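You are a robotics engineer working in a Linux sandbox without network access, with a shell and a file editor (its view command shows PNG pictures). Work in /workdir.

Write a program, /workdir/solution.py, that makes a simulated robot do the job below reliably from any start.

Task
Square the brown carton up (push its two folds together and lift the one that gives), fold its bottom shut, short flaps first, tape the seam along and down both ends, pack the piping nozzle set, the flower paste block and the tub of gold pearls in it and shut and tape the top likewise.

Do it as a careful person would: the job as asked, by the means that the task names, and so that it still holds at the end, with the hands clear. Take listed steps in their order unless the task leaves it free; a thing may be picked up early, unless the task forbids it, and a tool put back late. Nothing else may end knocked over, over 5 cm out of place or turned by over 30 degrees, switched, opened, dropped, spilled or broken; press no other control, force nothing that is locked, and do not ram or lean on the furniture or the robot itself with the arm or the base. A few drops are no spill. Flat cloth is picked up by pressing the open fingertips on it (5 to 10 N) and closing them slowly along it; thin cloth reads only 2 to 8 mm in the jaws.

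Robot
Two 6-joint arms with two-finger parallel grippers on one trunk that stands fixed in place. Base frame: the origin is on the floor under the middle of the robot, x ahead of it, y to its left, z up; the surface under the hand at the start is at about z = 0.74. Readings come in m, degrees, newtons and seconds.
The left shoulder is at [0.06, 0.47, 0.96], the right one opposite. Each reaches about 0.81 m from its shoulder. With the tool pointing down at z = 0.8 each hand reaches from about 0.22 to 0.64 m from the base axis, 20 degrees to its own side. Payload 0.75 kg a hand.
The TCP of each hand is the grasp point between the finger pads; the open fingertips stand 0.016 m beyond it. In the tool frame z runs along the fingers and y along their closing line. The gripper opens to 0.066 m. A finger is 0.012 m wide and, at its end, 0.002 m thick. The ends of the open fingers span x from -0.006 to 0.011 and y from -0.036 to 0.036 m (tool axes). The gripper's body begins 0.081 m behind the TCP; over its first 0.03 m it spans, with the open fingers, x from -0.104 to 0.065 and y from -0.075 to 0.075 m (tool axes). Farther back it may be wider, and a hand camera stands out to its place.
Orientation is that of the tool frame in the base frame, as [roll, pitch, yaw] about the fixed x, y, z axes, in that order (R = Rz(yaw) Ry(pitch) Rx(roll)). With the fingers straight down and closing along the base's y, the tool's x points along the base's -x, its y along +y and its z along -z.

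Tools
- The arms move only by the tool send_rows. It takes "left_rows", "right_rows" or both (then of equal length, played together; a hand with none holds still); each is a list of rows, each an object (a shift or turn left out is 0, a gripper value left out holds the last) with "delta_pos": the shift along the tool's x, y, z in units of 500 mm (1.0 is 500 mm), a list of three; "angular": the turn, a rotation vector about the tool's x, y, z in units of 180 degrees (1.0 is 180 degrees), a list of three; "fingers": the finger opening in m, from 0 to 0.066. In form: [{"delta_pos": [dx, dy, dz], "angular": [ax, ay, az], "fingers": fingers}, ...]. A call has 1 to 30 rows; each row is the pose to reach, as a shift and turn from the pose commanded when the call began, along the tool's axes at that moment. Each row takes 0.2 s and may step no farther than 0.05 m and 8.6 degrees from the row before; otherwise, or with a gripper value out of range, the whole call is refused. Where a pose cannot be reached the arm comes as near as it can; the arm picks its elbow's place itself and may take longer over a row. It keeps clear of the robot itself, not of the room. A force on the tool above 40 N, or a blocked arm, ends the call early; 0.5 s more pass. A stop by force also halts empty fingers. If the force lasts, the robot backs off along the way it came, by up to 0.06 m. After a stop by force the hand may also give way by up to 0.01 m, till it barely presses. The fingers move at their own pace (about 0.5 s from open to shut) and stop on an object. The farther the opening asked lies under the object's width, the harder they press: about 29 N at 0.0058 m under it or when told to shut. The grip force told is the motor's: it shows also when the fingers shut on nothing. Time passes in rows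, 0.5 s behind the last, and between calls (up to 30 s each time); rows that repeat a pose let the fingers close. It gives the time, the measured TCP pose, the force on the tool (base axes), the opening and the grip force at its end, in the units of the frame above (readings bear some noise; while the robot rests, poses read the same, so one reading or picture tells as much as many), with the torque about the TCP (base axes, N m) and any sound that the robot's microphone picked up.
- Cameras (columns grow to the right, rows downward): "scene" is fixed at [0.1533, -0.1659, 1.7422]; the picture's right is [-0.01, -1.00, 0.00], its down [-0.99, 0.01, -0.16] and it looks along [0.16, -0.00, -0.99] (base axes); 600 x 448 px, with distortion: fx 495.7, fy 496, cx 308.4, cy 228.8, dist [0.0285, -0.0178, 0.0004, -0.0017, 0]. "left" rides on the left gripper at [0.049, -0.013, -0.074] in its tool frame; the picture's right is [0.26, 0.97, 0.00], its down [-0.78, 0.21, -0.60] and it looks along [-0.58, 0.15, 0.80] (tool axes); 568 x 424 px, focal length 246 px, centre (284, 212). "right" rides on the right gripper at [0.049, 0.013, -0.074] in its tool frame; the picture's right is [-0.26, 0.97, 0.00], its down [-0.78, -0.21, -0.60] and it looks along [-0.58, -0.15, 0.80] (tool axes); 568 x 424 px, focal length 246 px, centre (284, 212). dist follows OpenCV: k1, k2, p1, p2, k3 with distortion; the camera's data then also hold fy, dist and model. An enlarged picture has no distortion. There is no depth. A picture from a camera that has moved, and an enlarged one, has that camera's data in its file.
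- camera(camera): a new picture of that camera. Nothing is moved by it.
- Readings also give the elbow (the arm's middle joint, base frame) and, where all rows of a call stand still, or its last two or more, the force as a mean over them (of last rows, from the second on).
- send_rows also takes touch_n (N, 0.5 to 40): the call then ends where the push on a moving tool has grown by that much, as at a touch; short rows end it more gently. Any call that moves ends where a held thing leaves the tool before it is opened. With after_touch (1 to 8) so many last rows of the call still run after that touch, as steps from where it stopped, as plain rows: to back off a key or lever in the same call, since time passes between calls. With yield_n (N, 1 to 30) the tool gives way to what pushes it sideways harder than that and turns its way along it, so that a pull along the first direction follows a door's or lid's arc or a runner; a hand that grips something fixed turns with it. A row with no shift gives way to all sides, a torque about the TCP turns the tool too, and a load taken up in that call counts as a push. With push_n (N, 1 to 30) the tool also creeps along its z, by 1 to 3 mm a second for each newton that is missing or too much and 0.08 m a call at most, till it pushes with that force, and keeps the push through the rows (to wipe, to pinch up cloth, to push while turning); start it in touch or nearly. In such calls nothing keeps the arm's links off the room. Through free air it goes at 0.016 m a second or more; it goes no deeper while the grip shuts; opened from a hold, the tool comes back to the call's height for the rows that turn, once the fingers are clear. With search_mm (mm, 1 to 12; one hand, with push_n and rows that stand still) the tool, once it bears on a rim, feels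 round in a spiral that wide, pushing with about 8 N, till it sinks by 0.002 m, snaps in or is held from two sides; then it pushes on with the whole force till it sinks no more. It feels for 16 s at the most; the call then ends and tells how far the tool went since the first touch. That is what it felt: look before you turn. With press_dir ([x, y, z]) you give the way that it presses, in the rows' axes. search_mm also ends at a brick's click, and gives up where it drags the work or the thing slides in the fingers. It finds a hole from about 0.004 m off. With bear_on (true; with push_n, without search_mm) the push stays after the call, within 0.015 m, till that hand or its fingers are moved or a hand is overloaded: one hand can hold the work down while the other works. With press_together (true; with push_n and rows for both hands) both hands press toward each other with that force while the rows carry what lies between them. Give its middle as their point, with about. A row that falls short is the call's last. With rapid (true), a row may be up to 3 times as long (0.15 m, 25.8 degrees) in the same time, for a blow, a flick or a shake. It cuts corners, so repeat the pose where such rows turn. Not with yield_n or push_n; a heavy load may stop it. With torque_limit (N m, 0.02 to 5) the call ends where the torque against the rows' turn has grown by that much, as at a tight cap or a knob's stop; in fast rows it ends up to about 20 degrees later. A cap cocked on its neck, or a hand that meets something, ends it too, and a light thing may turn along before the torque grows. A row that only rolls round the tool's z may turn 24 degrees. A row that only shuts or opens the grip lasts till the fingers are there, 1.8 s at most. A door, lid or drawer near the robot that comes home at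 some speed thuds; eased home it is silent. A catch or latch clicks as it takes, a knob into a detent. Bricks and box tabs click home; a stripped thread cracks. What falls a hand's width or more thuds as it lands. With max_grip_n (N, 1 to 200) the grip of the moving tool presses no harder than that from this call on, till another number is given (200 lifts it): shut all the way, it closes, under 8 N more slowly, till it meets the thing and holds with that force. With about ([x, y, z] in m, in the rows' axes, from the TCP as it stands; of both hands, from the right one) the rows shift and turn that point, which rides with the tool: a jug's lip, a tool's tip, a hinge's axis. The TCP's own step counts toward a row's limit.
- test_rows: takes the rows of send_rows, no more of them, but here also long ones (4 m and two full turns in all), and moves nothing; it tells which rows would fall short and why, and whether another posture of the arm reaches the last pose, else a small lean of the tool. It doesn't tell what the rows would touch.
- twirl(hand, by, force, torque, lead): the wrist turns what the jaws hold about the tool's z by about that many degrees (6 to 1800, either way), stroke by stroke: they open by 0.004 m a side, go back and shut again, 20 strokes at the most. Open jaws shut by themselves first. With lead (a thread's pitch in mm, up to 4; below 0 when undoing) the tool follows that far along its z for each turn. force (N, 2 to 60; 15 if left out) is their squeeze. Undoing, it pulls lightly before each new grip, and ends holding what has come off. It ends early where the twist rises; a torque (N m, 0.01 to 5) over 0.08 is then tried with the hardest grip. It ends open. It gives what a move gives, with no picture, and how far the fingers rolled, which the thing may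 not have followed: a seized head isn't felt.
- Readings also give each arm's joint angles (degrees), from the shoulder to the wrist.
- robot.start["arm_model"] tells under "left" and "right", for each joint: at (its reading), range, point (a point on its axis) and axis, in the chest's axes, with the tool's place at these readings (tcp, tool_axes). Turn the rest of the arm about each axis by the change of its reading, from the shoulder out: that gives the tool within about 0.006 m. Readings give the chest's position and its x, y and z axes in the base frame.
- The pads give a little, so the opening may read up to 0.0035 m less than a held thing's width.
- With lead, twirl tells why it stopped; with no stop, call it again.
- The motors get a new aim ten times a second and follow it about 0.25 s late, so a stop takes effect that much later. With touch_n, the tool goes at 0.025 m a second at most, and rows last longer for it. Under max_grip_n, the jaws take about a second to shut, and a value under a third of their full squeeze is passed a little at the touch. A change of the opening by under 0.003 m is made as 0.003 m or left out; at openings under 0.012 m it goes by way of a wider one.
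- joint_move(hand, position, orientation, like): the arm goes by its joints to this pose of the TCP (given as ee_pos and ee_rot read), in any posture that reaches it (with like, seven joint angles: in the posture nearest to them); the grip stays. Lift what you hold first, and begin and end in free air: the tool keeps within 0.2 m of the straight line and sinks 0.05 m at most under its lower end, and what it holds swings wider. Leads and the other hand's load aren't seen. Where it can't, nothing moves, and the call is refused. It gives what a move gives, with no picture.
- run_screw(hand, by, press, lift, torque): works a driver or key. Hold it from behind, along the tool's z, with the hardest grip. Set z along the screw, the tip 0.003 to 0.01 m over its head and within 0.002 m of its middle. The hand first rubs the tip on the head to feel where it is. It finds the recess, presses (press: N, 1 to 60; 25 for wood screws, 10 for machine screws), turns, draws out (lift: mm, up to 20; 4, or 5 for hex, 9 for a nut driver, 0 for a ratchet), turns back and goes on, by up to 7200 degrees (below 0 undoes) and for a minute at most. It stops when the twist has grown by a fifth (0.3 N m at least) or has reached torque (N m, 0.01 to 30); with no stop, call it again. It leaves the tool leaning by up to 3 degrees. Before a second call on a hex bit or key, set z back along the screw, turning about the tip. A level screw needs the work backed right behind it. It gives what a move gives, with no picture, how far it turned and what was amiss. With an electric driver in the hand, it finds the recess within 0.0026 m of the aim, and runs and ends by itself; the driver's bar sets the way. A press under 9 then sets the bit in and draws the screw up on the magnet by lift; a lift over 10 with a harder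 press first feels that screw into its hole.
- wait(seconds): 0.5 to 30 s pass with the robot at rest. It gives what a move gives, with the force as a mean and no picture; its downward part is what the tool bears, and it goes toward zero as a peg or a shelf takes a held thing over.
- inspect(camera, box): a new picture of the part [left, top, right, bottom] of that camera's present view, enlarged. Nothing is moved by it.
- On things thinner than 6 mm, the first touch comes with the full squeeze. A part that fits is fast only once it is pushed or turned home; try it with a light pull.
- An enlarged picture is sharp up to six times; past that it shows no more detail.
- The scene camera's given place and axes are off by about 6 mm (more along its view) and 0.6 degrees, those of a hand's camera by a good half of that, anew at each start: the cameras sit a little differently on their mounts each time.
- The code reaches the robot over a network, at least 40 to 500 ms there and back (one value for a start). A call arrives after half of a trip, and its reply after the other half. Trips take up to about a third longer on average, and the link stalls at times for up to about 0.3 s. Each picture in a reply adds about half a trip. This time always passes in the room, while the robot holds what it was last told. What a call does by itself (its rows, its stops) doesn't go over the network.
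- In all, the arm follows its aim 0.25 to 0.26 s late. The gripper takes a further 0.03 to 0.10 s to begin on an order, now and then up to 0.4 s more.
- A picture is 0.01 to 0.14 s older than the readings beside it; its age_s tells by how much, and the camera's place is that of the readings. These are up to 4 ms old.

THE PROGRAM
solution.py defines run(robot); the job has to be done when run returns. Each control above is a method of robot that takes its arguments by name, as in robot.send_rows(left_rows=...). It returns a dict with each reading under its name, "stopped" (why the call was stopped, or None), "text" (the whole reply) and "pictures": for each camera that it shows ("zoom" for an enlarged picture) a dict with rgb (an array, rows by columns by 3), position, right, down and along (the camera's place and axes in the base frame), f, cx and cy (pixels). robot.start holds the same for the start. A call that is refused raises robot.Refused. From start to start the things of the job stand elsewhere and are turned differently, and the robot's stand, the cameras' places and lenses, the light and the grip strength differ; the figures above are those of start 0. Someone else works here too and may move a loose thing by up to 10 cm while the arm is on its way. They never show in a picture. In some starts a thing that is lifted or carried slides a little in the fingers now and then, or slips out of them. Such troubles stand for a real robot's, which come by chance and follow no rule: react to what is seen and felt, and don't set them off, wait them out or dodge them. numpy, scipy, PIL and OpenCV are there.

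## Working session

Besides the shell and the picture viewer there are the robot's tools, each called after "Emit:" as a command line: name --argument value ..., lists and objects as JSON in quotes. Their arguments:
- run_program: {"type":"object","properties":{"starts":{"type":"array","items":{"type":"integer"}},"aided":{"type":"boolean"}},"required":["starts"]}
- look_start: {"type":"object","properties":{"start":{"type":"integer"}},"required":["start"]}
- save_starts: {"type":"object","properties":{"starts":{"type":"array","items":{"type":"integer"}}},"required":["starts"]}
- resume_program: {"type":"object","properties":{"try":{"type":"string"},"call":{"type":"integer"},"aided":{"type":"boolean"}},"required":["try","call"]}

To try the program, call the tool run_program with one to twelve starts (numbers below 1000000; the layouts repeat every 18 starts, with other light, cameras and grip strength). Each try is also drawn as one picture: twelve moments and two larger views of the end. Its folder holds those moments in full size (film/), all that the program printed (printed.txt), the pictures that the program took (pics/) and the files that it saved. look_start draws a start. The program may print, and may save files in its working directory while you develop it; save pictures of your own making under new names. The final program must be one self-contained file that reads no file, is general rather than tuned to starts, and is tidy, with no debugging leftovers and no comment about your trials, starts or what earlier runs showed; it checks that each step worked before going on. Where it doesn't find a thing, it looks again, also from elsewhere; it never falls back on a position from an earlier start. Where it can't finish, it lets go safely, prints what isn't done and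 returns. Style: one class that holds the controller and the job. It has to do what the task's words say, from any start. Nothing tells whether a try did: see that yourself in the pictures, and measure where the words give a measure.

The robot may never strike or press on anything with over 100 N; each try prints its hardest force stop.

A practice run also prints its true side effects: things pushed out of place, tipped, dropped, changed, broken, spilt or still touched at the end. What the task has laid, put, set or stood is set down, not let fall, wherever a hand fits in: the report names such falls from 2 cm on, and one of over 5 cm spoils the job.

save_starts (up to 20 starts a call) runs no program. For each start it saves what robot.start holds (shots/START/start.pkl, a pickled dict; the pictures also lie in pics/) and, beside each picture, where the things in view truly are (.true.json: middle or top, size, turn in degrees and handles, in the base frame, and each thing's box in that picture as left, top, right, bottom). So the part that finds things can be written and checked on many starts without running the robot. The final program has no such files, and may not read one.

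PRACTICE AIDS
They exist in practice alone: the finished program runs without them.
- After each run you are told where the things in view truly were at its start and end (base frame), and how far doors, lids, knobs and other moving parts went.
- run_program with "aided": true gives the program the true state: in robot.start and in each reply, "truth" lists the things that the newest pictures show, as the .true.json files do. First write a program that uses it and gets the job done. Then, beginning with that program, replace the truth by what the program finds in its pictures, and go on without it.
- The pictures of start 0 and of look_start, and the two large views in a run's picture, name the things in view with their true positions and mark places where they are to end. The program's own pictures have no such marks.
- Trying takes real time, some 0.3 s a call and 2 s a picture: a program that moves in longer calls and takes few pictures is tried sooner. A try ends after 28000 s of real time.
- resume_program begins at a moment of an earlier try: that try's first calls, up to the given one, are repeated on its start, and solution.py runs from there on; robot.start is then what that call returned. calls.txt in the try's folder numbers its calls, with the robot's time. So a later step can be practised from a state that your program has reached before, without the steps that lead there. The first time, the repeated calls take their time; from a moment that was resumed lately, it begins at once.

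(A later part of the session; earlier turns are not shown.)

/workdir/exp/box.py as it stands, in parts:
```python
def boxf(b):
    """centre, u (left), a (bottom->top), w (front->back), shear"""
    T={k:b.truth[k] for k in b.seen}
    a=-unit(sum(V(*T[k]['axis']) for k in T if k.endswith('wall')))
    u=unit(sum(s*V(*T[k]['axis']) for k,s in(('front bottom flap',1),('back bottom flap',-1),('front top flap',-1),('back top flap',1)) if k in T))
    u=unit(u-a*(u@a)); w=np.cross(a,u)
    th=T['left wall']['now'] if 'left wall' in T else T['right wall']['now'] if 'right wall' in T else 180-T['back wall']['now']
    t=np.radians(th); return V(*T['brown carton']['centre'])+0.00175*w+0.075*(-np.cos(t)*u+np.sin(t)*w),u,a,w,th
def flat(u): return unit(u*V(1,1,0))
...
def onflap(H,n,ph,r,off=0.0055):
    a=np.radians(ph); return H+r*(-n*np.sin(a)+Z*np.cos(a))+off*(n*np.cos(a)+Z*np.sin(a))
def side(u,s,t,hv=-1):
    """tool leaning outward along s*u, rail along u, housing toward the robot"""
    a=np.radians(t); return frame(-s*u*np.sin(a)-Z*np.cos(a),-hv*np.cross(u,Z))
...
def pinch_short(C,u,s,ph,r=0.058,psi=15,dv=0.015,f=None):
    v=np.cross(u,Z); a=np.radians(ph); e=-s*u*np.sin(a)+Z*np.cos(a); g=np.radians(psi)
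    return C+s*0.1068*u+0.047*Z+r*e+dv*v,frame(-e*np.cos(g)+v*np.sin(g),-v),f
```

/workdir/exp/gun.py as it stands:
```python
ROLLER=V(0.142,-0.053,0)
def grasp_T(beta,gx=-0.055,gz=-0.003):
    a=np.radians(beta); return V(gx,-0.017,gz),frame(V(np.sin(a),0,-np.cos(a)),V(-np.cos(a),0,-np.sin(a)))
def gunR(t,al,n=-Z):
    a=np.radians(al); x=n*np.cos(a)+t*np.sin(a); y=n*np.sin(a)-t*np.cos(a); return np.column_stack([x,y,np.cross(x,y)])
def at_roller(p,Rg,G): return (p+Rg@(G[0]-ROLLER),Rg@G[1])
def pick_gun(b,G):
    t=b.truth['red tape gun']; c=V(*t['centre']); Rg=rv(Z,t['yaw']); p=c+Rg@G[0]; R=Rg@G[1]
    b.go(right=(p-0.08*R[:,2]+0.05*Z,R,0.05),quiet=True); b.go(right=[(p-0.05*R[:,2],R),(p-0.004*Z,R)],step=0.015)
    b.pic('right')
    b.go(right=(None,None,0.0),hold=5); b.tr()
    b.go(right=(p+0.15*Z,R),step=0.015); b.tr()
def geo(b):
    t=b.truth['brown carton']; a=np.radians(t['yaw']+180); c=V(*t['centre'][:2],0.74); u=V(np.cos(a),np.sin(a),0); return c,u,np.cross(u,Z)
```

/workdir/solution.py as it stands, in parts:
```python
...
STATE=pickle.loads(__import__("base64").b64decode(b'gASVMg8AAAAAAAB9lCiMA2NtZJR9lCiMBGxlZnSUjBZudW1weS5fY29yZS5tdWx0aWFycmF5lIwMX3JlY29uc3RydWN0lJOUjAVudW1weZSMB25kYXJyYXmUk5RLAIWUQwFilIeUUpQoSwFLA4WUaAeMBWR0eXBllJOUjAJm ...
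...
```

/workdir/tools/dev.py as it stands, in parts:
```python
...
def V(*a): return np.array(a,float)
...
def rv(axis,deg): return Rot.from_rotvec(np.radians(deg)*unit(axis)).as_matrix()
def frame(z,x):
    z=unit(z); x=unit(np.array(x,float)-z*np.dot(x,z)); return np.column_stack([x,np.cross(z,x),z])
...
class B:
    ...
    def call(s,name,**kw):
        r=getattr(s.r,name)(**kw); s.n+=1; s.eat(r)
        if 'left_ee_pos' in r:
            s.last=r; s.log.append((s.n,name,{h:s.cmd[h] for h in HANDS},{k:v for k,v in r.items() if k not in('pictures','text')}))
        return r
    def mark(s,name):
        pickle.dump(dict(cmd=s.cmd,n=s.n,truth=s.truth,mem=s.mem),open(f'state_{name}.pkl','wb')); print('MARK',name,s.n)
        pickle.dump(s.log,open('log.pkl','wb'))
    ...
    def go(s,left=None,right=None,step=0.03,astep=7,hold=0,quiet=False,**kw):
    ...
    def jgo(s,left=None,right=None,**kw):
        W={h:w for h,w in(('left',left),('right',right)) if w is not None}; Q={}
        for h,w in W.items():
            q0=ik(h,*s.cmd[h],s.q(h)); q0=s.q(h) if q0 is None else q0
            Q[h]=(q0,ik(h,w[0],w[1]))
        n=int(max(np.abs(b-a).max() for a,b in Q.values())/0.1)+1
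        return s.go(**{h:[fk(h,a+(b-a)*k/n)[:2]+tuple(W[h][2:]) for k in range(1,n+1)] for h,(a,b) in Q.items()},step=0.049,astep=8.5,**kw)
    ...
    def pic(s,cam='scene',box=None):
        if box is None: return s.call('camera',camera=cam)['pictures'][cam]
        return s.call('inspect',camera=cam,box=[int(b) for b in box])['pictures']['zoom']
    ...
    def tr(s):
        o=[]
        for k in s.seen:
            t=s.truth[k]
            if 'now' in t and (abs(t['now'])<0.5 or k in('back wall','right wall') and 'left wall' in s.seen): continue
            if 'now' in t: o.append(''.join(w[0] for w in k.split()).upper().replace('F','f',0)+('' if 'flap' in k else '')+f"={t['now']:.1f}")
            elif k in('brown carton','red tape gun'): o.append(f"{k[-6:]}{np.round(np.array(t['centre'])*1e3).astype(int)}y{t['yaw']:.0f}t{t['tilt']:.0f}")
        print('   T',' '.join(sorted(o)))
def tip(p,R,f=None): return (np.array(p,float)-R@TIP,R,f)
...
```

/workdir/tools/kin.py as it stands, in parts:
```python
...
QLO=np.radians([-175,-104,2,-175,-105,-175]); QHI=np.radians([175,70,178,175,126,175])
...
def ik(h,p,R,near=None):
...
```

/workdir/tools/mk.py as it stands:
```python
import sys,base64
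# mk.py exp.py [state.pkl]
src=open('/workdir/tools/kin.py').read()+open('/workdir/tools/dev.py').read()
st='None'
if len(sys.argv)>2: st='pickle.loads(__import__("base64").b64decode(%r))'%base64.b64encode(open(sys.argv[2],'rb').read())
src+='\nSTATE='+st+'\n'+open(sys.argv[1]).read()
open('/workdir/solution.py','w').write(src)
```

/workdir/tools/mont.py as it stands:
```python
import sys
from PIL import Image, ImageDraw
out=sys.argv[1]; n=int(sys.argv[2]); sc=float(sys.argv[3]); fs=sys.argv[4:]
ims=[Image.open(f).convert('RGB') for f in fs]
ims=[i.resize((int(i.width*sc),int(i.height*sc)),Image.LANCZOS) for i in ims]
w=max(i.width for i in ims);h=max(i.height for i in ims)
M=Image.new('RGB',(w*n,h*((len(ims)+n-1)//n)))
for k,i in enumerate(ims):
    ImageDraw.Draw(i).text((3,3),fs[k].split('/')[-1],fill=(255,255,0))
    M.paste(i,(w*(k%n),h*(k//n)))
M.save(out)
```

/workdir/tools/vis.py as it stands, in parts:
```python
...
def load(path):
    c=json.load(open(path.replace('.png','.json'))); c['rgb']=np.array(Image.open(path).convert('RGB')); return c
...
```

```bash
cd /workdir; cat exp/e15.py | tail -30; echo ------; cat exp/e16.py | tail -25; cat runs/021_start15/printed.txt | tail -50; cat shots/15/pics/*scene*.true.json | python3 -c "
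import json,sys
d=json.load(sys.stdin)
for t in (d if isinstance(d,list) else d.get('things',d)): print(t)"
```

```text
    v=np.cross(u,Z); d=-Z*np.cos(np.radians(rho))+v*np.sin(np.radians(rho)); g=np.radians(psi)
    return frame(d*np.cos(g)+u*np.sin(g),sx*u)
def lean(d,t,cube=1):
    """tool leaning toward horizontal d by t deg; cube=1: camera side underneath/outward"""
    a=np.radians(t); return frame(-d*np.sin(a)-Z*np.cos(a),cube*d)
def onflap(H,n,ph,r,off=0.0055):
    a=np.radians(ph); return H+r*(-n*np.sin(a)+Z*np.cos(a))+off*(n*np.cos(a)+Z*np.sin(a))
def side(u,s,t):
    """tool leaning outward along s*u, rail along u, housing toward the robot"""
    a=np.radians(t); return frame(-s*u*np.sin(a)-Z*np.cos(a),np.cross(u,Z))
def U(g): a=np.radians(g); return V(-np.sin(a),np.cos(a),0)
def pinch_short(C,u,s,ph,r=0.058,psi=15,dv=0.015,f=None):
    v=np.cross(u,Z); a=np.radians(ph); e=-s*u*np.sin(a)+Z*np.cos(a); g=np.radians(psi)
    return C+s*0.1068*u+0.047*Z+r*e+dv*v,frame(-e*np.cos(g)+v*np.sin(g),-v),f
def run(robot):
    b=B(robot,STATE); b.n=49; b.pic(); u=U(35); v=np.cross(u,Z); C=V(0.35,-0.1,0.866); P=C+0.085*v-0.02*u
    b.go(right=[(P+0.135*Z,pinchR(u,-4,20,-1))],step=0.015); b.tr()
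    b.go(right=[(P+0.104*Z,pinchR(u,-4,20,-1))],step=0.008); b.tr()
    b.go(right=(None,None,0.04),hold=2,quiet=True)
    b.go(right=(P+0.17*Z-0.03*u-0.02*v,pinchR(u,5,20,-1)),step=0.015,quiet=True); b.pic(); b.tr(); b.mark('a')
    C,u,a,w,th=boxf(b); u=flat(u); v=np.cross(u,Z); C=C+0.105*(-u)+0.105*u
    b.jgo(right=pinch_short(C+0.07*Z,u,-1,0,f=0.05),quiet=True)
    b.go(right=pinch_short(C,u,-1,0),step=0.015); b.tr()
    b.go(right=(None,None,0),hold=3,quiet=True); b.tr()
    for ph in(15,30,45,55):
        b.go(right=pinch_short(C,u,-1,ph),step=0.01,astep=4,quiet=ph!=55); b.tr()
    b.pic()
    b.go(right=pinch_short(C,u,-1,20),step=0.01,astep=4,quiet=True); b.tr()
    b.go(right=(None,None,0.05),hold=3,quiet=True); b.tr()
    b.go(right=pinch_short(C,u,-1,15,r=0.14),step=0.015,quiet=True); b.tr(); b.pic(); b.mark('b')
------
def onflap(H,n,ph,r,off=0.0055):
    a=np.radians(ph); return H+r*(-n*np.sin(a)+Z*np.cos(a))+off*(n*np.cos(a)+Z*np.sin(a))
def side(u,s,t,hv=-1):
    """tool leaning outward along s*u, rail along u, housing toward the robot"""
    a=np.radians(t); return frame(-s*u*np.sin(a)-Z*np.cos(a),-hv*np.cross(u,Z))
def U(g): a=np.radians(g); return V(-np.sin(a),np.cos(a),0)
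def pinch_short(C,u,s,ph,r=0.058,psi=15,dv=0.015,f=None):
    v=np.cross(u,Z); a=np.radians(ph); e=-s*u*np.sin(a)+Z*np.cos(a); g=np.radians(psi)
    return C+s*0.1068*u+0.047*Z+r*e+dv*v,frame(-e*np.cos(g)+v*np.sin(g),-v),f
def run(robot):
    b=B(robot,STATE); b.pic(); C,u,a,w,th=boxf(b); u=flat(u); v=np.cross(u,Z)
    def S(s,ph,t,r=0.052,off=0.0055,up=0,dv=0):
        return tip(onflap(C+s*0.105*u+0.047*Z,s*u,ph,r,off)+up*Z+dv*v,side(u,s,t,1),0.0)
    b.jgo(left=S(1,0,40,off=0.06,up=0.05),right=S(-1,0,40,off=0.06,up=0.05))
    b.go(left=[S(1,0,40,off=0.03),S(1,0,40)],right=[S(-1,0,40,off=0.03),S(-1,20,40)],step=0.015,quiet=True); b.tr()
    for p,q in((20,30),(45,50),(70,70),(90,90)):
        b.go(left=S(1,p,38),right=S(-1,q,38),step=0.008,quiet=p!=90); b.tr()
        if abs(boxf(b)[4]-90)>25: b.pic(); return
    both(b,lambda h,s:S(s,70,35,up=0.05),step=0.015,quiet=True); b.tr(); b.mark('a')
    both(b,lambda h,s:[S(s,90,30,r=0.042),S(s,115,25,r=0.042)],step=0.01,quiet=True); b.tr()
    for p in(135,):
        both(b,lambda h,s:S(s,p,20,r=0.042),step=0.008); b.tr()
    both(b,lambda h,s:S(s,p,20,r=0.042,up=-0.012),step=0.008); b.tr()
    b.pic()
    both(b,lambda h,s:S(s,90,25,up=0.07),step=0.015,quiet=True); b.tr(); b.mark('b')
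51 R p[432 -68 998] e[ 1 -1 -3] a[-0.1  0.4 -0.3] F[-10  -8  -4] o2.3 q[ 40  46  32  21 103 -80]
   T BBF=-10.3 FTF=1.3 LW=83.5 carton[ 292 -143  882]y-53t85
52 R p[430 -64 970] e[-1  4  0] a[ 0.1  0.5 -0.1] F[8 7 9] o2.3 q[ 40  45  41  21  97 -82]
   T BBF=-6.4 FTF=1.5 LW=83.3 carton[ 286 -143  866]y-53t90
   T BBF=-6.3 FTF=1.5 LW=83.3 carton[ 286 -143  866]y-53t90
MARK a 55
57 R p[ 430 -182  973] e[ 2 -1  2] a[ 0.5 -0.1 -0.4] F[0 0 3] o50.4 q[38 13 91  0 61  1]
   T BBF=-6.3 FTF=1.5 LW=83.3 carton[ 286 -143  866]y-53t90
   T BBF=-6.4 FTF=1.2 LW=84.6 RBF=-1.7 carton[ 285 -157  866]y-48t90
   T BBF=-6.4 FTF=2.0 LW=84.6 RBF=11.6 carton[ 284 -158  866]y-48t90
   T BBF=-6.4 FTF=2.4 LW=84.6 RBF=26.8 carton[ 284 -158  866]y-48t90
   T BBF=-6.4 FTF=1.5 LW=84.6 RBF=42.2 carton[ 284 -159  867]y-48t90
62 R p[ 399 -142  948] e[-1  1  2] a[ 1.  -0.2 -0.3] F[-3 -5  2] o2.3 q[ 64  30  87 -56  83  38]
   T BBF=-6.4 FTF=1.5 LW=84.4 RBF=52.6 carton[ 286 -162  866]y-49t90
   T BBF=-6.4 BTF=2.8 LW=84.3 RBF=20.5 carton[ 289 -161  867]y-48t90
   T BBF=-6.4 BTF=1.7 LW=84.3 RBF=20.3 carton[ 288 -161  866]y-48t90
   T BBF=-6.4 BTF=1.7 LW=84.3 RBF=20.3 carton[ 288 -161  866]y-48t90
MARK b 67
{'name': 'brown carton', 'centre': [0.429, 0.009, 0.742], 'size': [0.21, 0.101, 0.004], 'yaw': -82.0, 'tilt': 0, 'foot_top_z': [0.74, 0.743]}
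{'name': 'piping nozzle set', 'centre': [0.338, 0.259, 0.76], 'size': [0.09, 0.052, 0.04], 'yaw': -52.0, 'tilt': 0, 'foot_top_z': [0.74, 0.78], 'box': [178, 265, 241, 326]}
{'name': 'brown carton inside', 'top': [0.385, 0.002, 0.818], 'size': [0.198, 0.138], 'yaw': -82.0}
{'name': 'flower paste block', 'centre': [0.457, 0.253, 0.757], 'size': [0.085, 0.05, 0.034], 'yaw': 19.0, 'tilt': 0, 'foot_top_z': [0.74, 0.774], 'box': [188, 202, 233, 257]}
{'name': 'tub of gold pearls', 'centre': [0.557, 0.218, 0.772], 'size': [0.048, 0.048, 0.064], 'yaw': -65.0, 'tilt': 0, 'foot_top_z': [0.74, 0.804], 'box': [210, 153, 241, 190]}
{'name': 'brown carton back bottom flap', 'centre': [0.363, -0.153, 0.751], 'handles': [[0.338, -0.191, 0.751]], 'moves': 'turns', 'axis': [0.15, -0.99, 0.0], 'pivot': [0.401, -0.147, 0.751], 'now': 0.0, 'shut_open': [90.0, 0.0], 'box': [383, 230, 507, 293]}
{'name': 'brown carton back wall', 'centre': [0.451, -0.14, 0.751], 'moves': 'turns', 'axis': [-0.99, -0.15, 0.0], 'pivot': [0.466, -0.243, 0.749], 'now': 178.0, 'shut_open': [90.0, 0.0], 'box': [365, 177, 461, 253]}
{'name': 'brown carton front bottom flap', 'centre': [0.341, -0.004, 0.742], 'handles': [[0.307, 0.025, 0.742]], 'moves': 'turns', 'axis': [-0.15, 0.99, 0.0], 'pivot': [0.379, 0.001, 0.742], 'now': 0.0, 'shut_open': [90.0, 0.0], 'box': [301, 252, 424, 315]}
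{'name': 'brown carton left bottom flap', 'centre': [0.34, 0.026, 0.748], 'handles': [[0.314, -0.002, 0.749]], 'moves': 'turns', 'axis': [0.15, -0.99, 0.03], 'pivot': [0.378, 0.032, 0.748], 'now': 0.0, 'shut_open': [90.0, 0.0], 'box': [300, 250, 392, 312]}
{'name': 'brown carton left wall', 'centre': [0.424, 0.038, 0.748], 'moves': 'turns', 'axis': [-0.99, -0.15, 0.0], 'pivot': [0.435, -0.036, 0.749], 'now': 2.0, 'shut_open': [90.0, 0.0], 'box': [286, 201, 380, 272]}
{'name': 'brown carton back top flap', 'centre': [0.539, -0.127, 0.751], 'handles': [[0.568, -0.122, 0.751]], 'moves': 'turns', 'axis': [-0.15, 0.99, 0.0], 'pivot': [0.501, -0.132, 0.751], 'now': 0.0, 'shut_open': [90.0, 0.0], 'box': [356, 140, 460, 198]}
{'name': 'brown carton front top flap', 'centre': [0.517, 0.022, 0.742], 'handles': [[0.546, 0.026, 0.742]], 'moves': 'turns', 'axis': [0.15, -0.99, 0.0], 'pivot': [0.479, 0.016, 0.742], 'now': 0.0, 'shut_open': [90.0, 0.0], 'box': [277, 163, 366, 210]}
{'name': 'brown carton left top flap', 'centre': [0.508, 0.051, 0.748], 'handles': [[0.538, 0.055, 0.748]], 'moves': 'turns', 'axis': [-0.15, 0.99, -0.03], 'pivot': [0.471, 0.045, 0.748], 'now': 0.0, 'shut_open': [90.0, 0.0], 'box': [277, 164, 364, 221]}
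{'name': 'red tape gun', 'centre': [0.421, -0.368, 0.769], 'size': [0.307, 0.125, 0.058], 'yaw': 25.0, 'tilt': 0, 'foot_top_z': [0.74, 0.798], 'handles': [[0.343, -0.423, 0.769]], 'box': [524, 121, 616, 281]}
{'name': 'carton leaflet', 'centre': [0.738, -0.047, 0.873], 'size': [0.42, 0.193, 0.265], 'yaw': -94.0, 'tilt': 0, 'foot_top_z': [0.74, 1.005], 'box': [236, -1, 496, 125]}
```

View /workdir/start0/pics/000_scene.png

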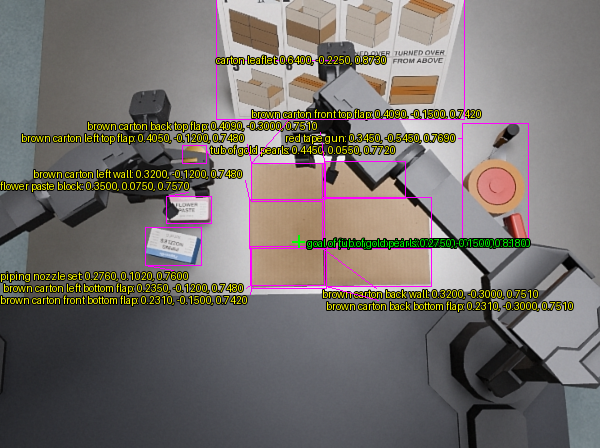

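```bash
cd /workdir
cat >> exp/box.py <<'E'
def pinch_long(C,u,s,ph=0,du=0,r=0.055,psi=0,f=None,sx=-1):
    """s=+1 far (back) flap, -1 near flap"""
    v=np.cross(u,Z); a=np.radians(ph); e=-s*v*np.sin(a)+Z*np.cos(a); g=np.radians(psi)
    return C+s*0.0768*v+0.051*Z+r*e+du*u,frame(-e*np.cos(g)+u*np.sin(g),sx*u),f
E
cat exp/gun.py exp/box.py > exp/e17.py; cat >> exp/e17.py <<'E'
def run(robot):
    b=B(robot,STATE); b.pic(); C,u,a,w,th=boxf(b); u=flat(u); v=np.cross(u,Z)
    ul=rv(Z,-(90-th))@u; ul=flat(-np.cross(V(*b.truth['left bottom flap']['axis']),Z)); ul*=np.sign(ul@u); print(u,ul,th)
    CL=C+0.105*(u-ul)
    def S(s,ph,t,r=0.055,off=0.0055,up=0,dv=0):
        return tip(onflap(C+s*0.105*u+0.047*Z,s*ul,ph,r,off)+up*Z+dv*v,side(u,s,t,1),0.0)
    b.jgo(left=pinch_short(CL+0.07*Z,ul,1,0,f=0.05),right=S(-1,0,35,off=0.06,up=0.05),quiet=True)
    b.go(left=pinch_short(CL,ul,1,0),step=0.015,quiet=True)
    b.go(left=(None,None,0),hold=3); b.tr()
    b.pic(); C,u,a,w,th=boxf(b); u=flat(u); v=np.cross(u,Z)
    b.go(right=[S(-1,0,35,off=0.03),S(-1,0,35)],step=0.015,quiet=True); b.tr()
    for p in(15,30,50,70,90):
        b.go(right=S(-1,p,35),step=0.008,quiet=p!=90); b.tr()
        if abs(boxf(b)[4]-90)>25: b.pic(); return
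    b.go(right=S(-1,30,35,up=0.03),step=0.015,quiet=True); b.tr(); b.mark('a')
    b.go(right=[S(-1,60,30,r=0.045),S(-1,90,25,r=0.045),S(-1,115,15,r=0.045)],step=0.01,quiet=True); b.tr()
    b.go(right=S(-1,135,10,r=0.045),step=0.008); b.tr()
    b.go(right=S(-1,135,10,r=0.045,up=-0.012),step=0.008); b.tr()
    b.pic()
    b.go(right=S(-1,90,15,r=0.035,up=0.08),step=0.015,quiet=True); b.tr(); b.mark('b')
E
python3 tools/mk.py exp/e17.py runs/021_start15/state_a.pkl
```

```text
(no output)
```

Emit:
resume_program --try "021_start15" --call 55 --aided true

```text
start 15: the program crashed; ended at 104 s after 1 calls; force stops 0; side effects: kit gun was pushed out of place; picture: runs/023_start15/film.png
truly, at the start (base frame, m): brown carton middle [0.429, 0.009, 0.742], turned -82.0 degrees; piping nozzle set middle [0.338, 0.259, 0.76], turned -52.0 degrees; brown carton inside top [0.385, 0.002, 0.818], turned -82.0 degrees; flower paste block middle [0.457, 0.253, 0.757], turned 19.0 degrees; tub of gold pearls middle [0.557, 0.218, 0.772], turned -65.0 degrees; brown carton back bottom flap middle [0.363, -0.153, 0.751], turned to 0.0 degrees (shut 90.0, open 0.0); brown carton back wall middle [0.451, -0.14, 0.751], turned to 178.0 degrees (shut 90.0, open 0.0); brown carton front bottom flap middle [0.341, -0.004, 0.742], turned to 0.0 degrees (shut 90.0, open 0.0); brown carton left bottom flap middle [0.34, 0.026, 0.748], turned to 0.0 degrees (shut 90.0, open 0.0); brown carton left wall middle [0.424, 0.038, 0.748], turned to 2.0 degrees (shut 90.0, open 0.0); brown carton back top flap middle [0.539, -0.127, 0.751], turned to 0.0 degrees (shut 90.0, open 0.0); brown carton front top flap middle [0.517, 0.022, 0.742], turned to 0.0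 degrees (shut 90.0, open 0.0); brown carton left top flap middle [0.508, 0.051, 0.748], turned to 0.0 degrees (shut 90.0, open 0.0); red tape gun middle [0.421, -0.368, 0.769], turned 25.0 degrees; carton leaflet middle [0.738, -0.047, 0.873], turned -94.0 degrees
truly, at the end (base frame, m): brown carton middle [0.286, -0.143, 0.866], turned -53.0 degrees; piping nozzle set middle [0.338, 0.259, 0.76], turned -52.0 degrees; brown carton inside top [0.348, -0.097, 0.911], turned -53.0 degrees; flower paste block middle [0.458, 0.254, 0.757], turned 19.0 degrees; tub of gold pearls middle [0.557, 0.218, 0.772], turned -65.0 degrees; brown carton back bottom flap middle [0.422, -0.063, 0.955], turned to -6.3 degrees (shut 90.0, open 0.0); brown carton right bottom flap middle [0.416, -0.19, 0.951], turned to -0.0 degrees (shut 90.0, open 0.0); brown carton back wall middle [0.419, -0.066, 0.866], turned to 96.7 degrees (shut 90.0, open 0.0); brown carton front bottom flap middle [0.286, -0.143, 0.955], turned to 0.1 degrees (shut 90.0, open 0.0); brown carton right wall middle [0.416, -0.19, 0.866], turned to 83.3 degrees (shut 90.0, open 0.0); brown carton left bottom flap middle [0.289, -0.018, 0.951], turned to 0.0 degrees (shut 90.0, open 0.0); brown carton left wall middle [0.289, -0.018, 0.866], turned to 83.3 degrees (shut 90.0, open 0.0); brown carton back top flap middle [0.419, -0.066, 0.778], turned to -0.0 degrees (shut 90.0, open 0.0); brown carton right top flap middle [0.416, -0.19, 0.782], turned to -0.0 degrees (shut 90.0, open 0.0); brown carton front top flap middle [0.287, -0.142, 0.778], turned to 1.5 degrees (shut 90.0, open 0.0); brown carton left top flap middle [0.289, -0.018, 0.782], turned to 0.0 degrees (shut 90.0, open 0.0)
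truly, parts that move: brown carton back bottom flap turns from 90 (shut) to 0 (open) degrees: 0 at the start, -10.3 to 0 on the way, -6.3 at the end; brown carton back wall turns from 90 (shut) to 0 (open) degrees: 178 at the start, 96.5 to 178 on the way, 96.7 at the end; brown carton front bottom flap turns from 90 (shut) to 0 (open) degrees: 0 at the start, 0 to 0.1 on the way, 0.1 at the end; brown carton left bottom flap turns from 90 (shut) to 0 (open) degrees: 0 at the start, 0 to 0 on the way, 0 at the end; brown carton left wall turns from 90 (shut) to 0 (open) degrees: 2 at the start, 2 to 83.5 on the way, 83.3 at the end; brown carton back top flap turns from 90 (shut) to 0 (open) degrees: 0 at the start, 0 to 0 on the way, -0 at the end; brown carton front top flap turns from 90 (shut) to 0 (open) degrees: 0 at the start, 0 to 1.5 on the way, 1.5 at the end; brown carton left top flap turns from 90 (shut) to 0 (open) degrees: 0 at the start, 0 to 0 on the way, 0 at the end
[-0.6  0.8  0. ] [-0.4983  0.867  -0.    ] 83.3
Traceback (most recent call last):
  File "solution.py", line 200, in run
    b.jgo(left=pinch_short(CL+0.07*Z,ul,1,0,f=0.05),right=S(-1,0,35,off=0.06,up=0.05),quiet=True)
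    ~~~~~^^^^^^^^^^^^^^^^^^^^^^^^^^^^^^^^^^^^^^^^^^^^^^^^^^^^^^^^^^^^^^^^^^^^^^^^^^^^^^^^^^^^^^^^
  File "solution.py", line 104, in jgo
    n=int(max(np.abs(b-a).max() for a,b in Q.values())/0.1)+1
          ~~~^^^^^^^^^^^^^^^^^^^^^^^^^^^^^^^^^^^^^^^^^
  File "solution.py", line 104, in <genexpr>
    n=int(max(np.abs(b-a).max() for a,b in Q.values())/0.1)+1
                     ~^~
TypeError: unsupported operand type(s) for -: 'NoneType' and 'float'
```

```bash
cd /workdir; cat > tools/dry.py <<'E'
"""dry run of solution.py: kinematics only, truth frozen. usage: dry.py runs/X callno"""
import sys,pickle,runpy,numpy as np,os
sys.path.insert(0,'/workdir/tools')
from kin import *
from scipy.spatial.transform import Rotation as Rot
log=pickle.load(open(sys.argv[1]+'/log.pkl','rb')); n=int(sys.argv[2])
last=[l for l in log if l[0]<=n][-1][3] if any(l[0]<=n for l in log) else log[0][3]
G=runpy.run_path('/workdir/solution.py'); ST=G.get('STATE')
os.makedirs('/tmp/dry',exist_ok=True); os.chdir('/tmp/dry')
class F:
    class Refused(Exception): pass
    def __init__(s):
        s.d=dict(last); s.d['truth']=list(ST['truth'].values()) if ST else last.get('truth',[])
        s.c={h:(ST['cmd'][h] if ST else (np.array(last[h+'_ee_pos']),Rot.from_euler('xyz',last[h+'_ee_rot'],degrees=True).as_matrix())) for h in('left','right')}
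        s.q={h:np.radians(np.delete(last[h+'_joint angles'],2)) for h in s.c}; s.k=n; s.start=s.out(); s.t=0
    def out(s):
        for h in s.c:
            s.d[h+'_ee_pos']=list(s.c[h][0]); s.d[h+'_ee_rot']=list(Rot.from_matrix(s.c[h][1]).as_euler('xyz',degrees=True)); s.d[h+'_joint angles']=list(np.insert(np.degrees(s.q[h]),2,0))
        c=dict(rgb=np.zeros((448,600,3),np.uint8),position=np.array([.15,-.16,1.74]),right=np.array([0,-1.,0]),down=np.array([-.99,0,-.16]),along=np.array([.16,0,-.99]),f=495,cx=300,cy=224)
        return dict(s.d,stopped=None,text='',pictures={k:c for k in('scene','left','right','zoom')})
    def send_rows(s,**kw):
        s.k+=1
        for h in s.c:
            p0,R0=s.c[h]; bad=set()
            for r in kw.get(h+'_rows') or []:
                p=p0+R0@np.array(r.get('delta_pos',[0,0,0]))*.5; R=R0@Rot.from_rotvec(np.array(r.get('angular',[0,0,0]))*np.pi).as_matrix(); s.c[h]=(p,R)
                q=ik(h,p,R,s.q[h])
                if q is None: bad.add('reach'); continue
                if np.any(q<QLO) or np.any(q>QHI): bad.add('limit%s'%np.where((q<QLO)|(q>QHI))[0])
                if np.abs(q-s.q[h]).max()>0.5: bad.add('jump')
                s.q[h]=q
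            if bad: print('>>>',s.k,h,bad,np.round(s.c[h][0],3),file=sys.stderr)
        s.t+=0.5+0.2*max(len(kw.get(h+'_rows') or []) for h in s.c)
        return s.out()
    def __getattr__(s,k):
        def f(**kw): s.k+=1; return s.out()
        return f
r=F(); o=sys.stdout
if len(sys.argv)<4: sys.stdout=open('/dev/null','w')
G['run'](r); print('dry ok, calls to',r.k,'sim s',round(r.t),file=o)
E
sed -i 's/b.jgo(left=pinch_short(CL+0.07\*Z,ul,1,0,f=0.05)/b.jgo(left=pinch_short(CL+0.02*ul,ul,1,-20,r=0.115,f=0.06)/; s/b.go(left=pinch_short(CL,ul,1,0),step=0.015,quiet=True)/b.go(left=[pinch_short(CL+0.02*ul*0,ul,1,-5,r=0.1),pinch_short(CL,ul,1,0)],step=0.015,quiet=True)/' exp/e17.py
python3 tools/mk.py exp/e17.py runs/021_start15/state_a.pkl; python3 tools/dry.py runs/021_start15 55
```

```text
dry ok, calls to 72 sim s 22
```

Emit:
resume_program --try "021_start15" --call 55 --aided true

```text
start 15: the program ran to its end; ended at 117 s after 10 calls; force stops 0; side effects: kit gun was pushed out of place; kit carton left bottom is still touched; kit carton front bottom is still touched; kit carton right bottom is still touched; picture: runs/024_start15/film.png
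truly, at the start (base frame, m): brown carton middle [0.429, 0.009, 0.742], turned -82.0 degrees; piping nozzle set middle [0.338, 0.259, 0.76], turned -52.0 degrees; brown carton inside top [0.385, 0.002, 0.818], turned -82.0 degrees; flower paste block middle [0.457, 0.253, 0.757], turned 19.0 degrees; tub of gold pearls middle [0.557, 0.218, 0.772], turned -65.0 degrees; brown carton back bottom flap middle [0.363, -0.153, 0.751], turned to 0.0 degrees (shut 90.0, open 0.0); brown carton back wall middle [0.451, -0.14, 0.751], turned to 178.0 degrees (shut 90.0, open 0.0); brown carton front bottom flap middle [0.341, -0.004, 0.742], turned to 0.0 degrees (shut 90.0, open 0.0); brown carton left bottom flap middle [0.34, 0.026, 0.748], turned to 0.0 degrees (shut 90.0, open 0.0); brown carton left wall middle [0.424, 0.038, 0.748], turned to 2.0 degrees (shut 90.0, open 0.0); brown carton back top flap middle [0.539, -0.127, 0.751], turned to 0.0 degrees (shut 90.0, open 0.0); brown carton front top flap middle [0.517, 0.022, 0.742], turned to 0.0 degrees (shut 90.0, open 0.0); brown carton left top flap middle [0.508, 0.051, 0.748], turned to 0.0 degrees (shut 90.0, open 0.0); red tape gun middle [0.421, -0.368, 0.769], turned 25.0 degrees; carton leaflet middle [0.738, -0.047, 0.873], turned -94.0 degrees
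truly, at the end (base frame, m): brown carton middle [0.318, -0.111, 0.866], turned -28.0 degrees; piping nozzle set middle [0.338, 0.259, 0.76], turned -52.0 degrees; brown carton inside top [0.354, -0.043, 0.911], turned -28.0 degrees; flower paste block middle [0.458, 0.254, 0.757], turned 19.0 degrees; tub of gold pearls middle [0.557, 0.218, 0.772], turned -65.0 degrees; brown carton left bottom flap middle [0.289, -0.019, 0.951], turned to 0.2 degrees (shut 90.0, open 0.0); brown carton right bottom flap middle [0.475, -0.119, 0.951], turned to 2.2 degrees (shut 90.0, open 0.0); brown carton front bottom flap middle [0.318, -0.111, 0.955], turned to 0.1 degrees (shut 90.0, open 0.0); brown carton left wall middle [0.289, -0.019, 0.866], turned to 59.6 degrees (shut 90.0, open 0.0); brown carton right wall middle [0.476, -0.121, 0.866], turned to 59.6 degrees (shut 90.0, open 0.0); brown carton back bottom flap middle [0.449, -0.025, 0.955], turned to -6.5 degrees (shut 90.0, open 0.0); brown carton back wall middle [0.447, -0.029, 0.867], turned to 120.4 degrees (shut 90.0, open 0.0); brown carton left top flap middle [0.289, -0.019, 0.782], turned to 0.0 degrees (shut 90.0, open 0.0); brown carton right top flap middle [0.476, -0.121, 0.782], turned to -0.0 degrees (shut 90.0, open 0.0); brown carton front top flap middle [0.318, -0.111, 0.778], turned to 1.1 degrees (shut 90.0, open 0.0); brown carton back top flap middle [0.447, -0.029, 0.778], turned to 0.1 degrees (shut 90.0, open 0.0)
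truly, parts that move: brown carton back bottom flap turns from 90 (shut) to 0 (open) degrees: 0 at the start, -6.5 to 0 on the way, -6.5 at the end; brown carton back wall turns from 90 (shut) to 0 (open) degrees: 178 at the start, 96.1 to 178 on the way, 120.4 at the end; brown carton front bottom flap turns from 90 (shut) to 0 (open) degrees: 0 at the start, 0 to 0.1 on the way, 0.1 at the end; brown carton left bottom flap turns from 90 (shut) to 0 (open) degrees: 0 at the start, -0.4 to 0.2 on the way, 0.2 at the end; brown carton left wall turns from 90 (shut) to 0 (open) degrees: 2 at the start, 2 to 83.9 on the way, 59.6 at the end; brown carton back top flap turns from 90 (shut) to 0 (open) degrees: 0 at the start, 0 to 0.1 on the way, 0.1 at the end; brown carton front top flap turns from 90 (shut) to 0 (open) degrees: 0 at the start, 0 to 1.5 on the way, 1.1 at the end; brown carton left top flap turns from 90 (shut) to 0 (open) degrees: 0 at the start, 0 to 0 on the way, 0 at the end
[-0.6  0.8  0. ] [-0.4983  0.867  -0.    ] 83.3
59 L p[300 -11 972] e[-1  1  0] a[ 0.5 -0.4 -0.5] F[-4  8  0] o2.3 q[ 69  42  45 -15  96  97]
   T BBF=-6.3 FTF=1.4 LW=83.8 carton[ 290 -145  866]y-52t90
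   T BBF=-6.3 FTF=1.4 LW=83.9 carton[ 291 -145  867]y-52t90
   T BBF=-6.3 FTF=1.4 LW=83.8 RBF=3.5 carton[ 291 -145  867]y-52t90
   T BBF=-6.3 FTF=1.4 LW=82.4 RBF=10.0 carton[ 293 -143  867]y-50t90
   T BBF=-6.5 FTF=1.1 LW=59.6 RBF=2.2 carton[ 318 -111  866]y-28t90
```

```bash
cd /workdir; ls runs/024_start15/pics runs/024_start15/film; python3 tools/mont.py out/m.png 2 1 $(ls runs/024_start15/pics/*scene.png | tail -2) $(ls runs/024_start15/film/*.png | tail -2)
```

```text
runs/024_start15/film:
00_104s.png
01_104s.png
02_104s.png
03_104s.png
04_104s.png
05_110s.png
06_110s.png
07_112s.png
08_112s.png
09_117s.png
10_117s.png
11_117s.png

runs/024_start15/pics:
080_scene.json
080_scene.png
081_scene.json
081_scene.png
086_scene.json
086_scene.png
091_scene.json
091_scene.png
```

View /workdir/out/m.png

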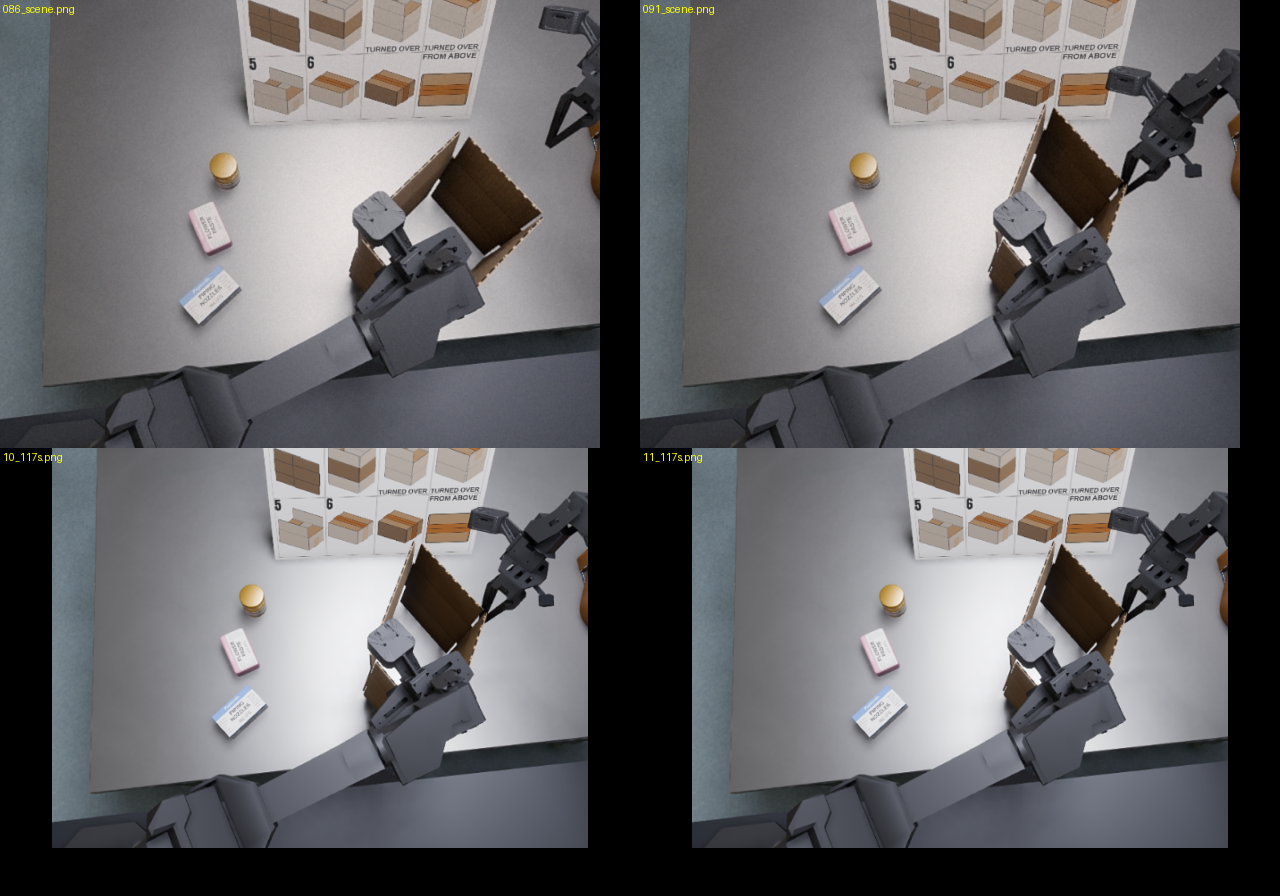

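```bash
cd /workdir
cat >> exp/box.py <<'E'
def poke(C,u,s,ph,r=0.06,dv=0,out=30,fw=20,off=0.0055,up=0):
    v=np.cross(u,Z); R=frame(-Z-s*u*np.tan(np.radians(out))+v*np.tan(np.radians(fw)),-v)
    return tip(onflap(C+s*0.105*u+0.047*Z,s*u,ph,r,off)+up*Z+dv*v,R,0.0)
E
cat exp/gun.py exp/box.py > exp/e18.py; cat >> exp/e18.py <<'E'
def run(robot):
    b=B(robot,STATE); b.pic(); C,u,a,w,th=boxf(b); u=flat(u); v=np.cross(u,Z)
    L=lambda **k:pinch_long(C,u,1,-6,du=0.03,psi=-25,sx=1,**k)
    b.jgo(left=pinch_long(C,u,1,-6,du=0.09,psi=-40,sx=1,r=0.13,f=0.05),right=poke(C,u,-1,0,off=0.05,up=0.05,dv=0.04),quiet=True)
    b.go(left=L(),step=0.015,quiet=True)
    b.go(left=(None,None,0),hold=3); b.tr()
    b.pic(); C,u,a,w,th=boxf(b); u=flat(u); v=np.cross(u,Z)
    S=lambda ph,**k:poke(C,u,-1,ph,**k)
    b.go(right=[S(15,off=0.03,dv=0.05),S(20,dv=0.05)],step=0.015,quiet=True); b.tr()
    for p,dv in((35,0.05),(55,0.05),(75,0.045),(95,0.03)):
        b.go(right=S(p,dv=dv),step=0.008,quiet=p!=95); b.tr()
        if abs(boxf(b)[4]-90)>25: b.pic(); return
    b.go(right=S(40,dv=0.015,up=0.02,r=0.04),step=0.015,quiet=True); b.tr(); b.mark('a')
    K=dict(r=0.035,dv=0.015,fw=10)
    b.go(right=[S(60,out=25,**K),S(90,out=20,**K),S(115,out=15,**K)],step=0.01,quiet=True); b.tr()
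    b.go(right=S(135,out=10,**K),step=0.008); b.tr()
    b.go(right=S(135,out=10,up=-0.012,**K),step=0.008); b.tr()
    b.pic()
    b.go(right=S(90,out=15,up=0.09,**K),step=0.015,quiet=True); b.tr(); b.mark('b')
E
python3 tools/mk.py exp/e18.py runs/021_start15/state_b.pkl; python3 tools/dry.py runs/021_start15 67
```

```text
dry ok, calls to 83 sim s 20
```

Emit:
resume_program --try "021_start15" --call 67 --aided true

```text
start 15: the program ran to its end; ended at 144 s after 16 calls; force stops 0; side effects: kit gun was pushed out of place; kit carton back bottom is still touched; picture: runs/025_start15/film.png
truly, at the start (base frame, m): brown carton middle [0.429, 0.009, 0.742], turned -82.0 degrees; piping nozzle set middle [0.338, 0.259, 0.76], turned -52.0 degrees; brown carton inside top [0.385, 0.002, 0.818], turned -82.0 degrees; flower paste block middle [0.457, 0.253, 0.757], turned 19.0 degrees; tub of gold pearls middle [0.557, 0.218, 0.772], turned -65.0 degrees; brown carton back bottom flap middle [0.363, -0.153, 0.751], turned to 0.0 degrees (shut 90.0, open 0.0); brown carton back wall middle [0.451, -0.14, 0.751], turned to 178.0 degrees (shut 90.0, open 0.0); brown carton front bottom flap middle [0.341, -0.004, 0.742], turned to 0.0 degrees (shut 90.0, open 0.0); brown carton left bottom flap middle [0.34, 0.026, 0.748], turned to 0.0 degrees (shut 90.0, open 0.0); brown carton left wall middle [0.424, 0.038, 0.748], turned to 2.0 degrees (shut 90.0, open 0.0); brown carton back top flap middle [0.539, -0.127, 0.751], turned to 0.0 degrees (shut 90.0, open 0.0); brown carton front top flap middle [0.517, 0.022, 0.742], turned to 0.0 degrees (shut 90.0, open 0.0); brown carton left top flap middle [0.508, 0.051, 0.748],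 turned to 0.0 degrees (shut 90.0, open 0.0); red tape gun middle [0.421, -0.368, 0.769], turned 25.0 degrees; carton leaflet middle [0.738, -0.047, 0.873], turned -94.0 degrees
truly, at the end (base frame, m): brown carton middle [0.302, -0.176, 0.866], turned -47.0 degrees; piping nozzle set middle [0.338, 0.259, 0.76], turned -52.0 degrees; brown carton inside top [0.358, -0.124, 0.911], turned -47.0 degrees; flower paste block middle [0.458, 0.254, 0.757], turned 19.0 degrees; tub of gold pearls middle [0.557, 0.218, 0.772], turned -65.0 degrees; brown carton back bottom flap middle [0.415, -0.068, 0.955], turned to -4.3 degrees (shut 90.0, open 0.0); brown carton right bottom flap middle [0.406, -0.176, 0.928], turned to 66.7 degrees (shut 90.0, open 0.0); brown carton left bottom flap middle [0.285, -0.045, 0.951], turned to 0.0 degrees (shut 90.0, open 0.0); brown carton back wall middle [0.413, -0.07, 0.866], turned to 89.5 degrees (shut 90.0, open 0.0); brown carton front bottom flap middle [0.302, -0.176, 0.955], turned to 0.1 degrees (shut 90.0, open 0.0); brown carton left wall middle [0.285, -0.045, 0.866], turned to 90.5 degrees (shut 90.0, open 0.0); brown carton right wall middle [0.43, -0.201, 0.866], turned to 90.5 degrees (shut 90.0, open 0.0); brown carton back top flap middle [0.413, -0.071, 0.778], turned to 1.5 degrees (shut 90.0, open 0.0); brown carton left top flap middle [0.285, -0.045, 0.782], turned to 0.0 degrees (shut 90.0, open 0.0); brown carton right top flap middle [0.43, -0.202, 0.782], turned to -0.0 degrees (shut 90.0, open 0.0); brown carton front top flap middle [0.301, -0.176, 0.778], turned to -0.4 degrees (shut 90.0, open 0.0)
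truly, parts that move: brown carton back bottom flap turns from 90 (shut) to 0 (open) degrees: 0 at the start, -6.4 to 0 on the way, -4.3 at the end; brown carton back wall turns from 90 (shut) to 0 (open) degrees: 178 at the start, 89.5 to 178 on the way, 89.5 at the end; brown carton front bottom flap turns from 90 (shut) to 0 (open) degrees: 0 at the start, 0 to 0.1 on the way, 0.1 at the end; brown carton left bottom flap turns from 90 (shut) to 0 (open) degrees: 0 at the start, 0 to 0 on the way, 0 at the end; brown carton left wall turns from 90 (shut) to 0 (open) degrees: 2 at the start, 2 to 90.5 on the way, 90.5 at the end; brown carton back top flap turns from 90 (shut) to 0 (open) degrees: 0 at the start, -2.3 to 1.9 on the way, 1.5 at the end; brown carton front top flap turns from 90 (shut) to 0 (open) degrees: 0 at the start, -0.8 to 2.2 on the way, -0.4 at the end; brown carton left top flap turns from 90 (shut) to 0 (open) degrees: 0 at the start, 0 to 0 on the way, 0 at the end
71 L p[391 -38 972] e[-2  1  1] a[ 0.6 -0.4 -0.3] F[-1  1  1] o2.5 q[56 35 58  2 61  8]
   T BBF=-5.0 BTF=1.5 FTF=0.5 LW=83.8 RBF=20.3 carton[ 290 -162  866]y-48t90
   T BBF=-4.8 BTF=1.5 FTF=0.5 LW=83.6 RBF=21.5 carton[ 290 -161  866]y-47t90
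   T BBF=-4.7 BTF=1.5 FTF=0.5 LW=83.6 RBF=32.7 carton[ 290 -161  866]y-47t90
   T BBF=-4.7 BTF=1.4 FTF=0.6 LW=83.6 RBF=50.0 carton[ 290 -161  866]y-47t90
   T BBF=-5.3 FTF=1.3 LW=84.1 RBF=58.0 carton[ 289 -162  866]y-48t90
77 R p[ 417 -142  926] e[10 -5 -1] a[ 0.2  0.4 -1.3] F[7 1 6] o0.0 q[ 30  21  94  39  58 -26]
   T BBF=-5.1 BTF=-2.3 FTF=2.2 LW=87.4 RBF=90.5 carton[ 290 -169  866]y-49t90
   T BBF=-4.8 BTF=-0.8 FTF=0.7 LW=86.7 RBF=44.8 carton[ 290 -169  866]y-48t90
MARK a 78
   T BBF=-4.2 BTF=1.9 FTF=-0.8 LW=87.4 RBF=94.6 carton[ 295 -167  866]y-48t90
80 R p[ 418 -161  914] e[1 4 6] a[ 1.1 -0.2 -0.3] F[1 2 6] o0.0 q[ 36  20  92  14  59 -12]
   T BBF=-4.1 BTF=1.9 FTF=-0.8 LW=87.2 RBF=115.3 carton[ 295 -167  866]y-48t90
81 R p[ 416 -160  902] e[0 4 6] a[ 0.9 -0.2 -0.4] F[0 1 6] o0.0 q[ 36  21  93  14  57 -12]
   T BBF=-4.1 BTF=1.9 FTF=-0.7 LW=87.1 RBF=129.3 carton[ 295 -168  866]y-48t90
   T BBF=-4.3 BTF=1.5 LW=90.5 RBF=66.7 carton[ 302 -176  866]y-47t90
MARK b 83
```

```bash
cd /workdir
cat exp/gun.py exp/box.py > exp/e19.py; cat >> exp/e19.py <<'E'
def run(robot):
    b=B(robot,STATE); b.pic(); C,u,a,w,th=boxf(b); u=flat(u); v=np.cross(u,Z)
    S=lambda ph,**k:poke(C,u,-1,ph,**k)
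    K=dict(r=0.035,dv=0.015,fw=10)
    def press(hold,last):
        b.go(right=[S(60,out=15,**K),S(90,out=10,**K),S(115,out=5,**K),S(135,out=0,**K)],step=0.01,quiet=True); b.tr()
        for p,o in last:
            b.go(right=S(p,out=o,**K),step=0.008); b.tr()
        if hold: b.call('wait',seconds=hold)
        b.go(right=[S(110,out=0,**K),S(70,out=10,up=0.02,**K)],step=0.015,quiet=True); b.tr()
    press(0,[(150,-8),(165,-15)])
    press(0,[(165,-15)])
    press(12,[(165,-15)])
    b.go(right=S(90,out=15,up=0.09,**K),step=0.015,quiet=True); b.tr(); b.mark('b')
E
python3 tools/mk.py exp/e19.py runs/025_start15/state_b.pkl; python3 tools/dry.py runs/025_start15 83
```

```text
dry ok, calls to 96 sim s 18
```

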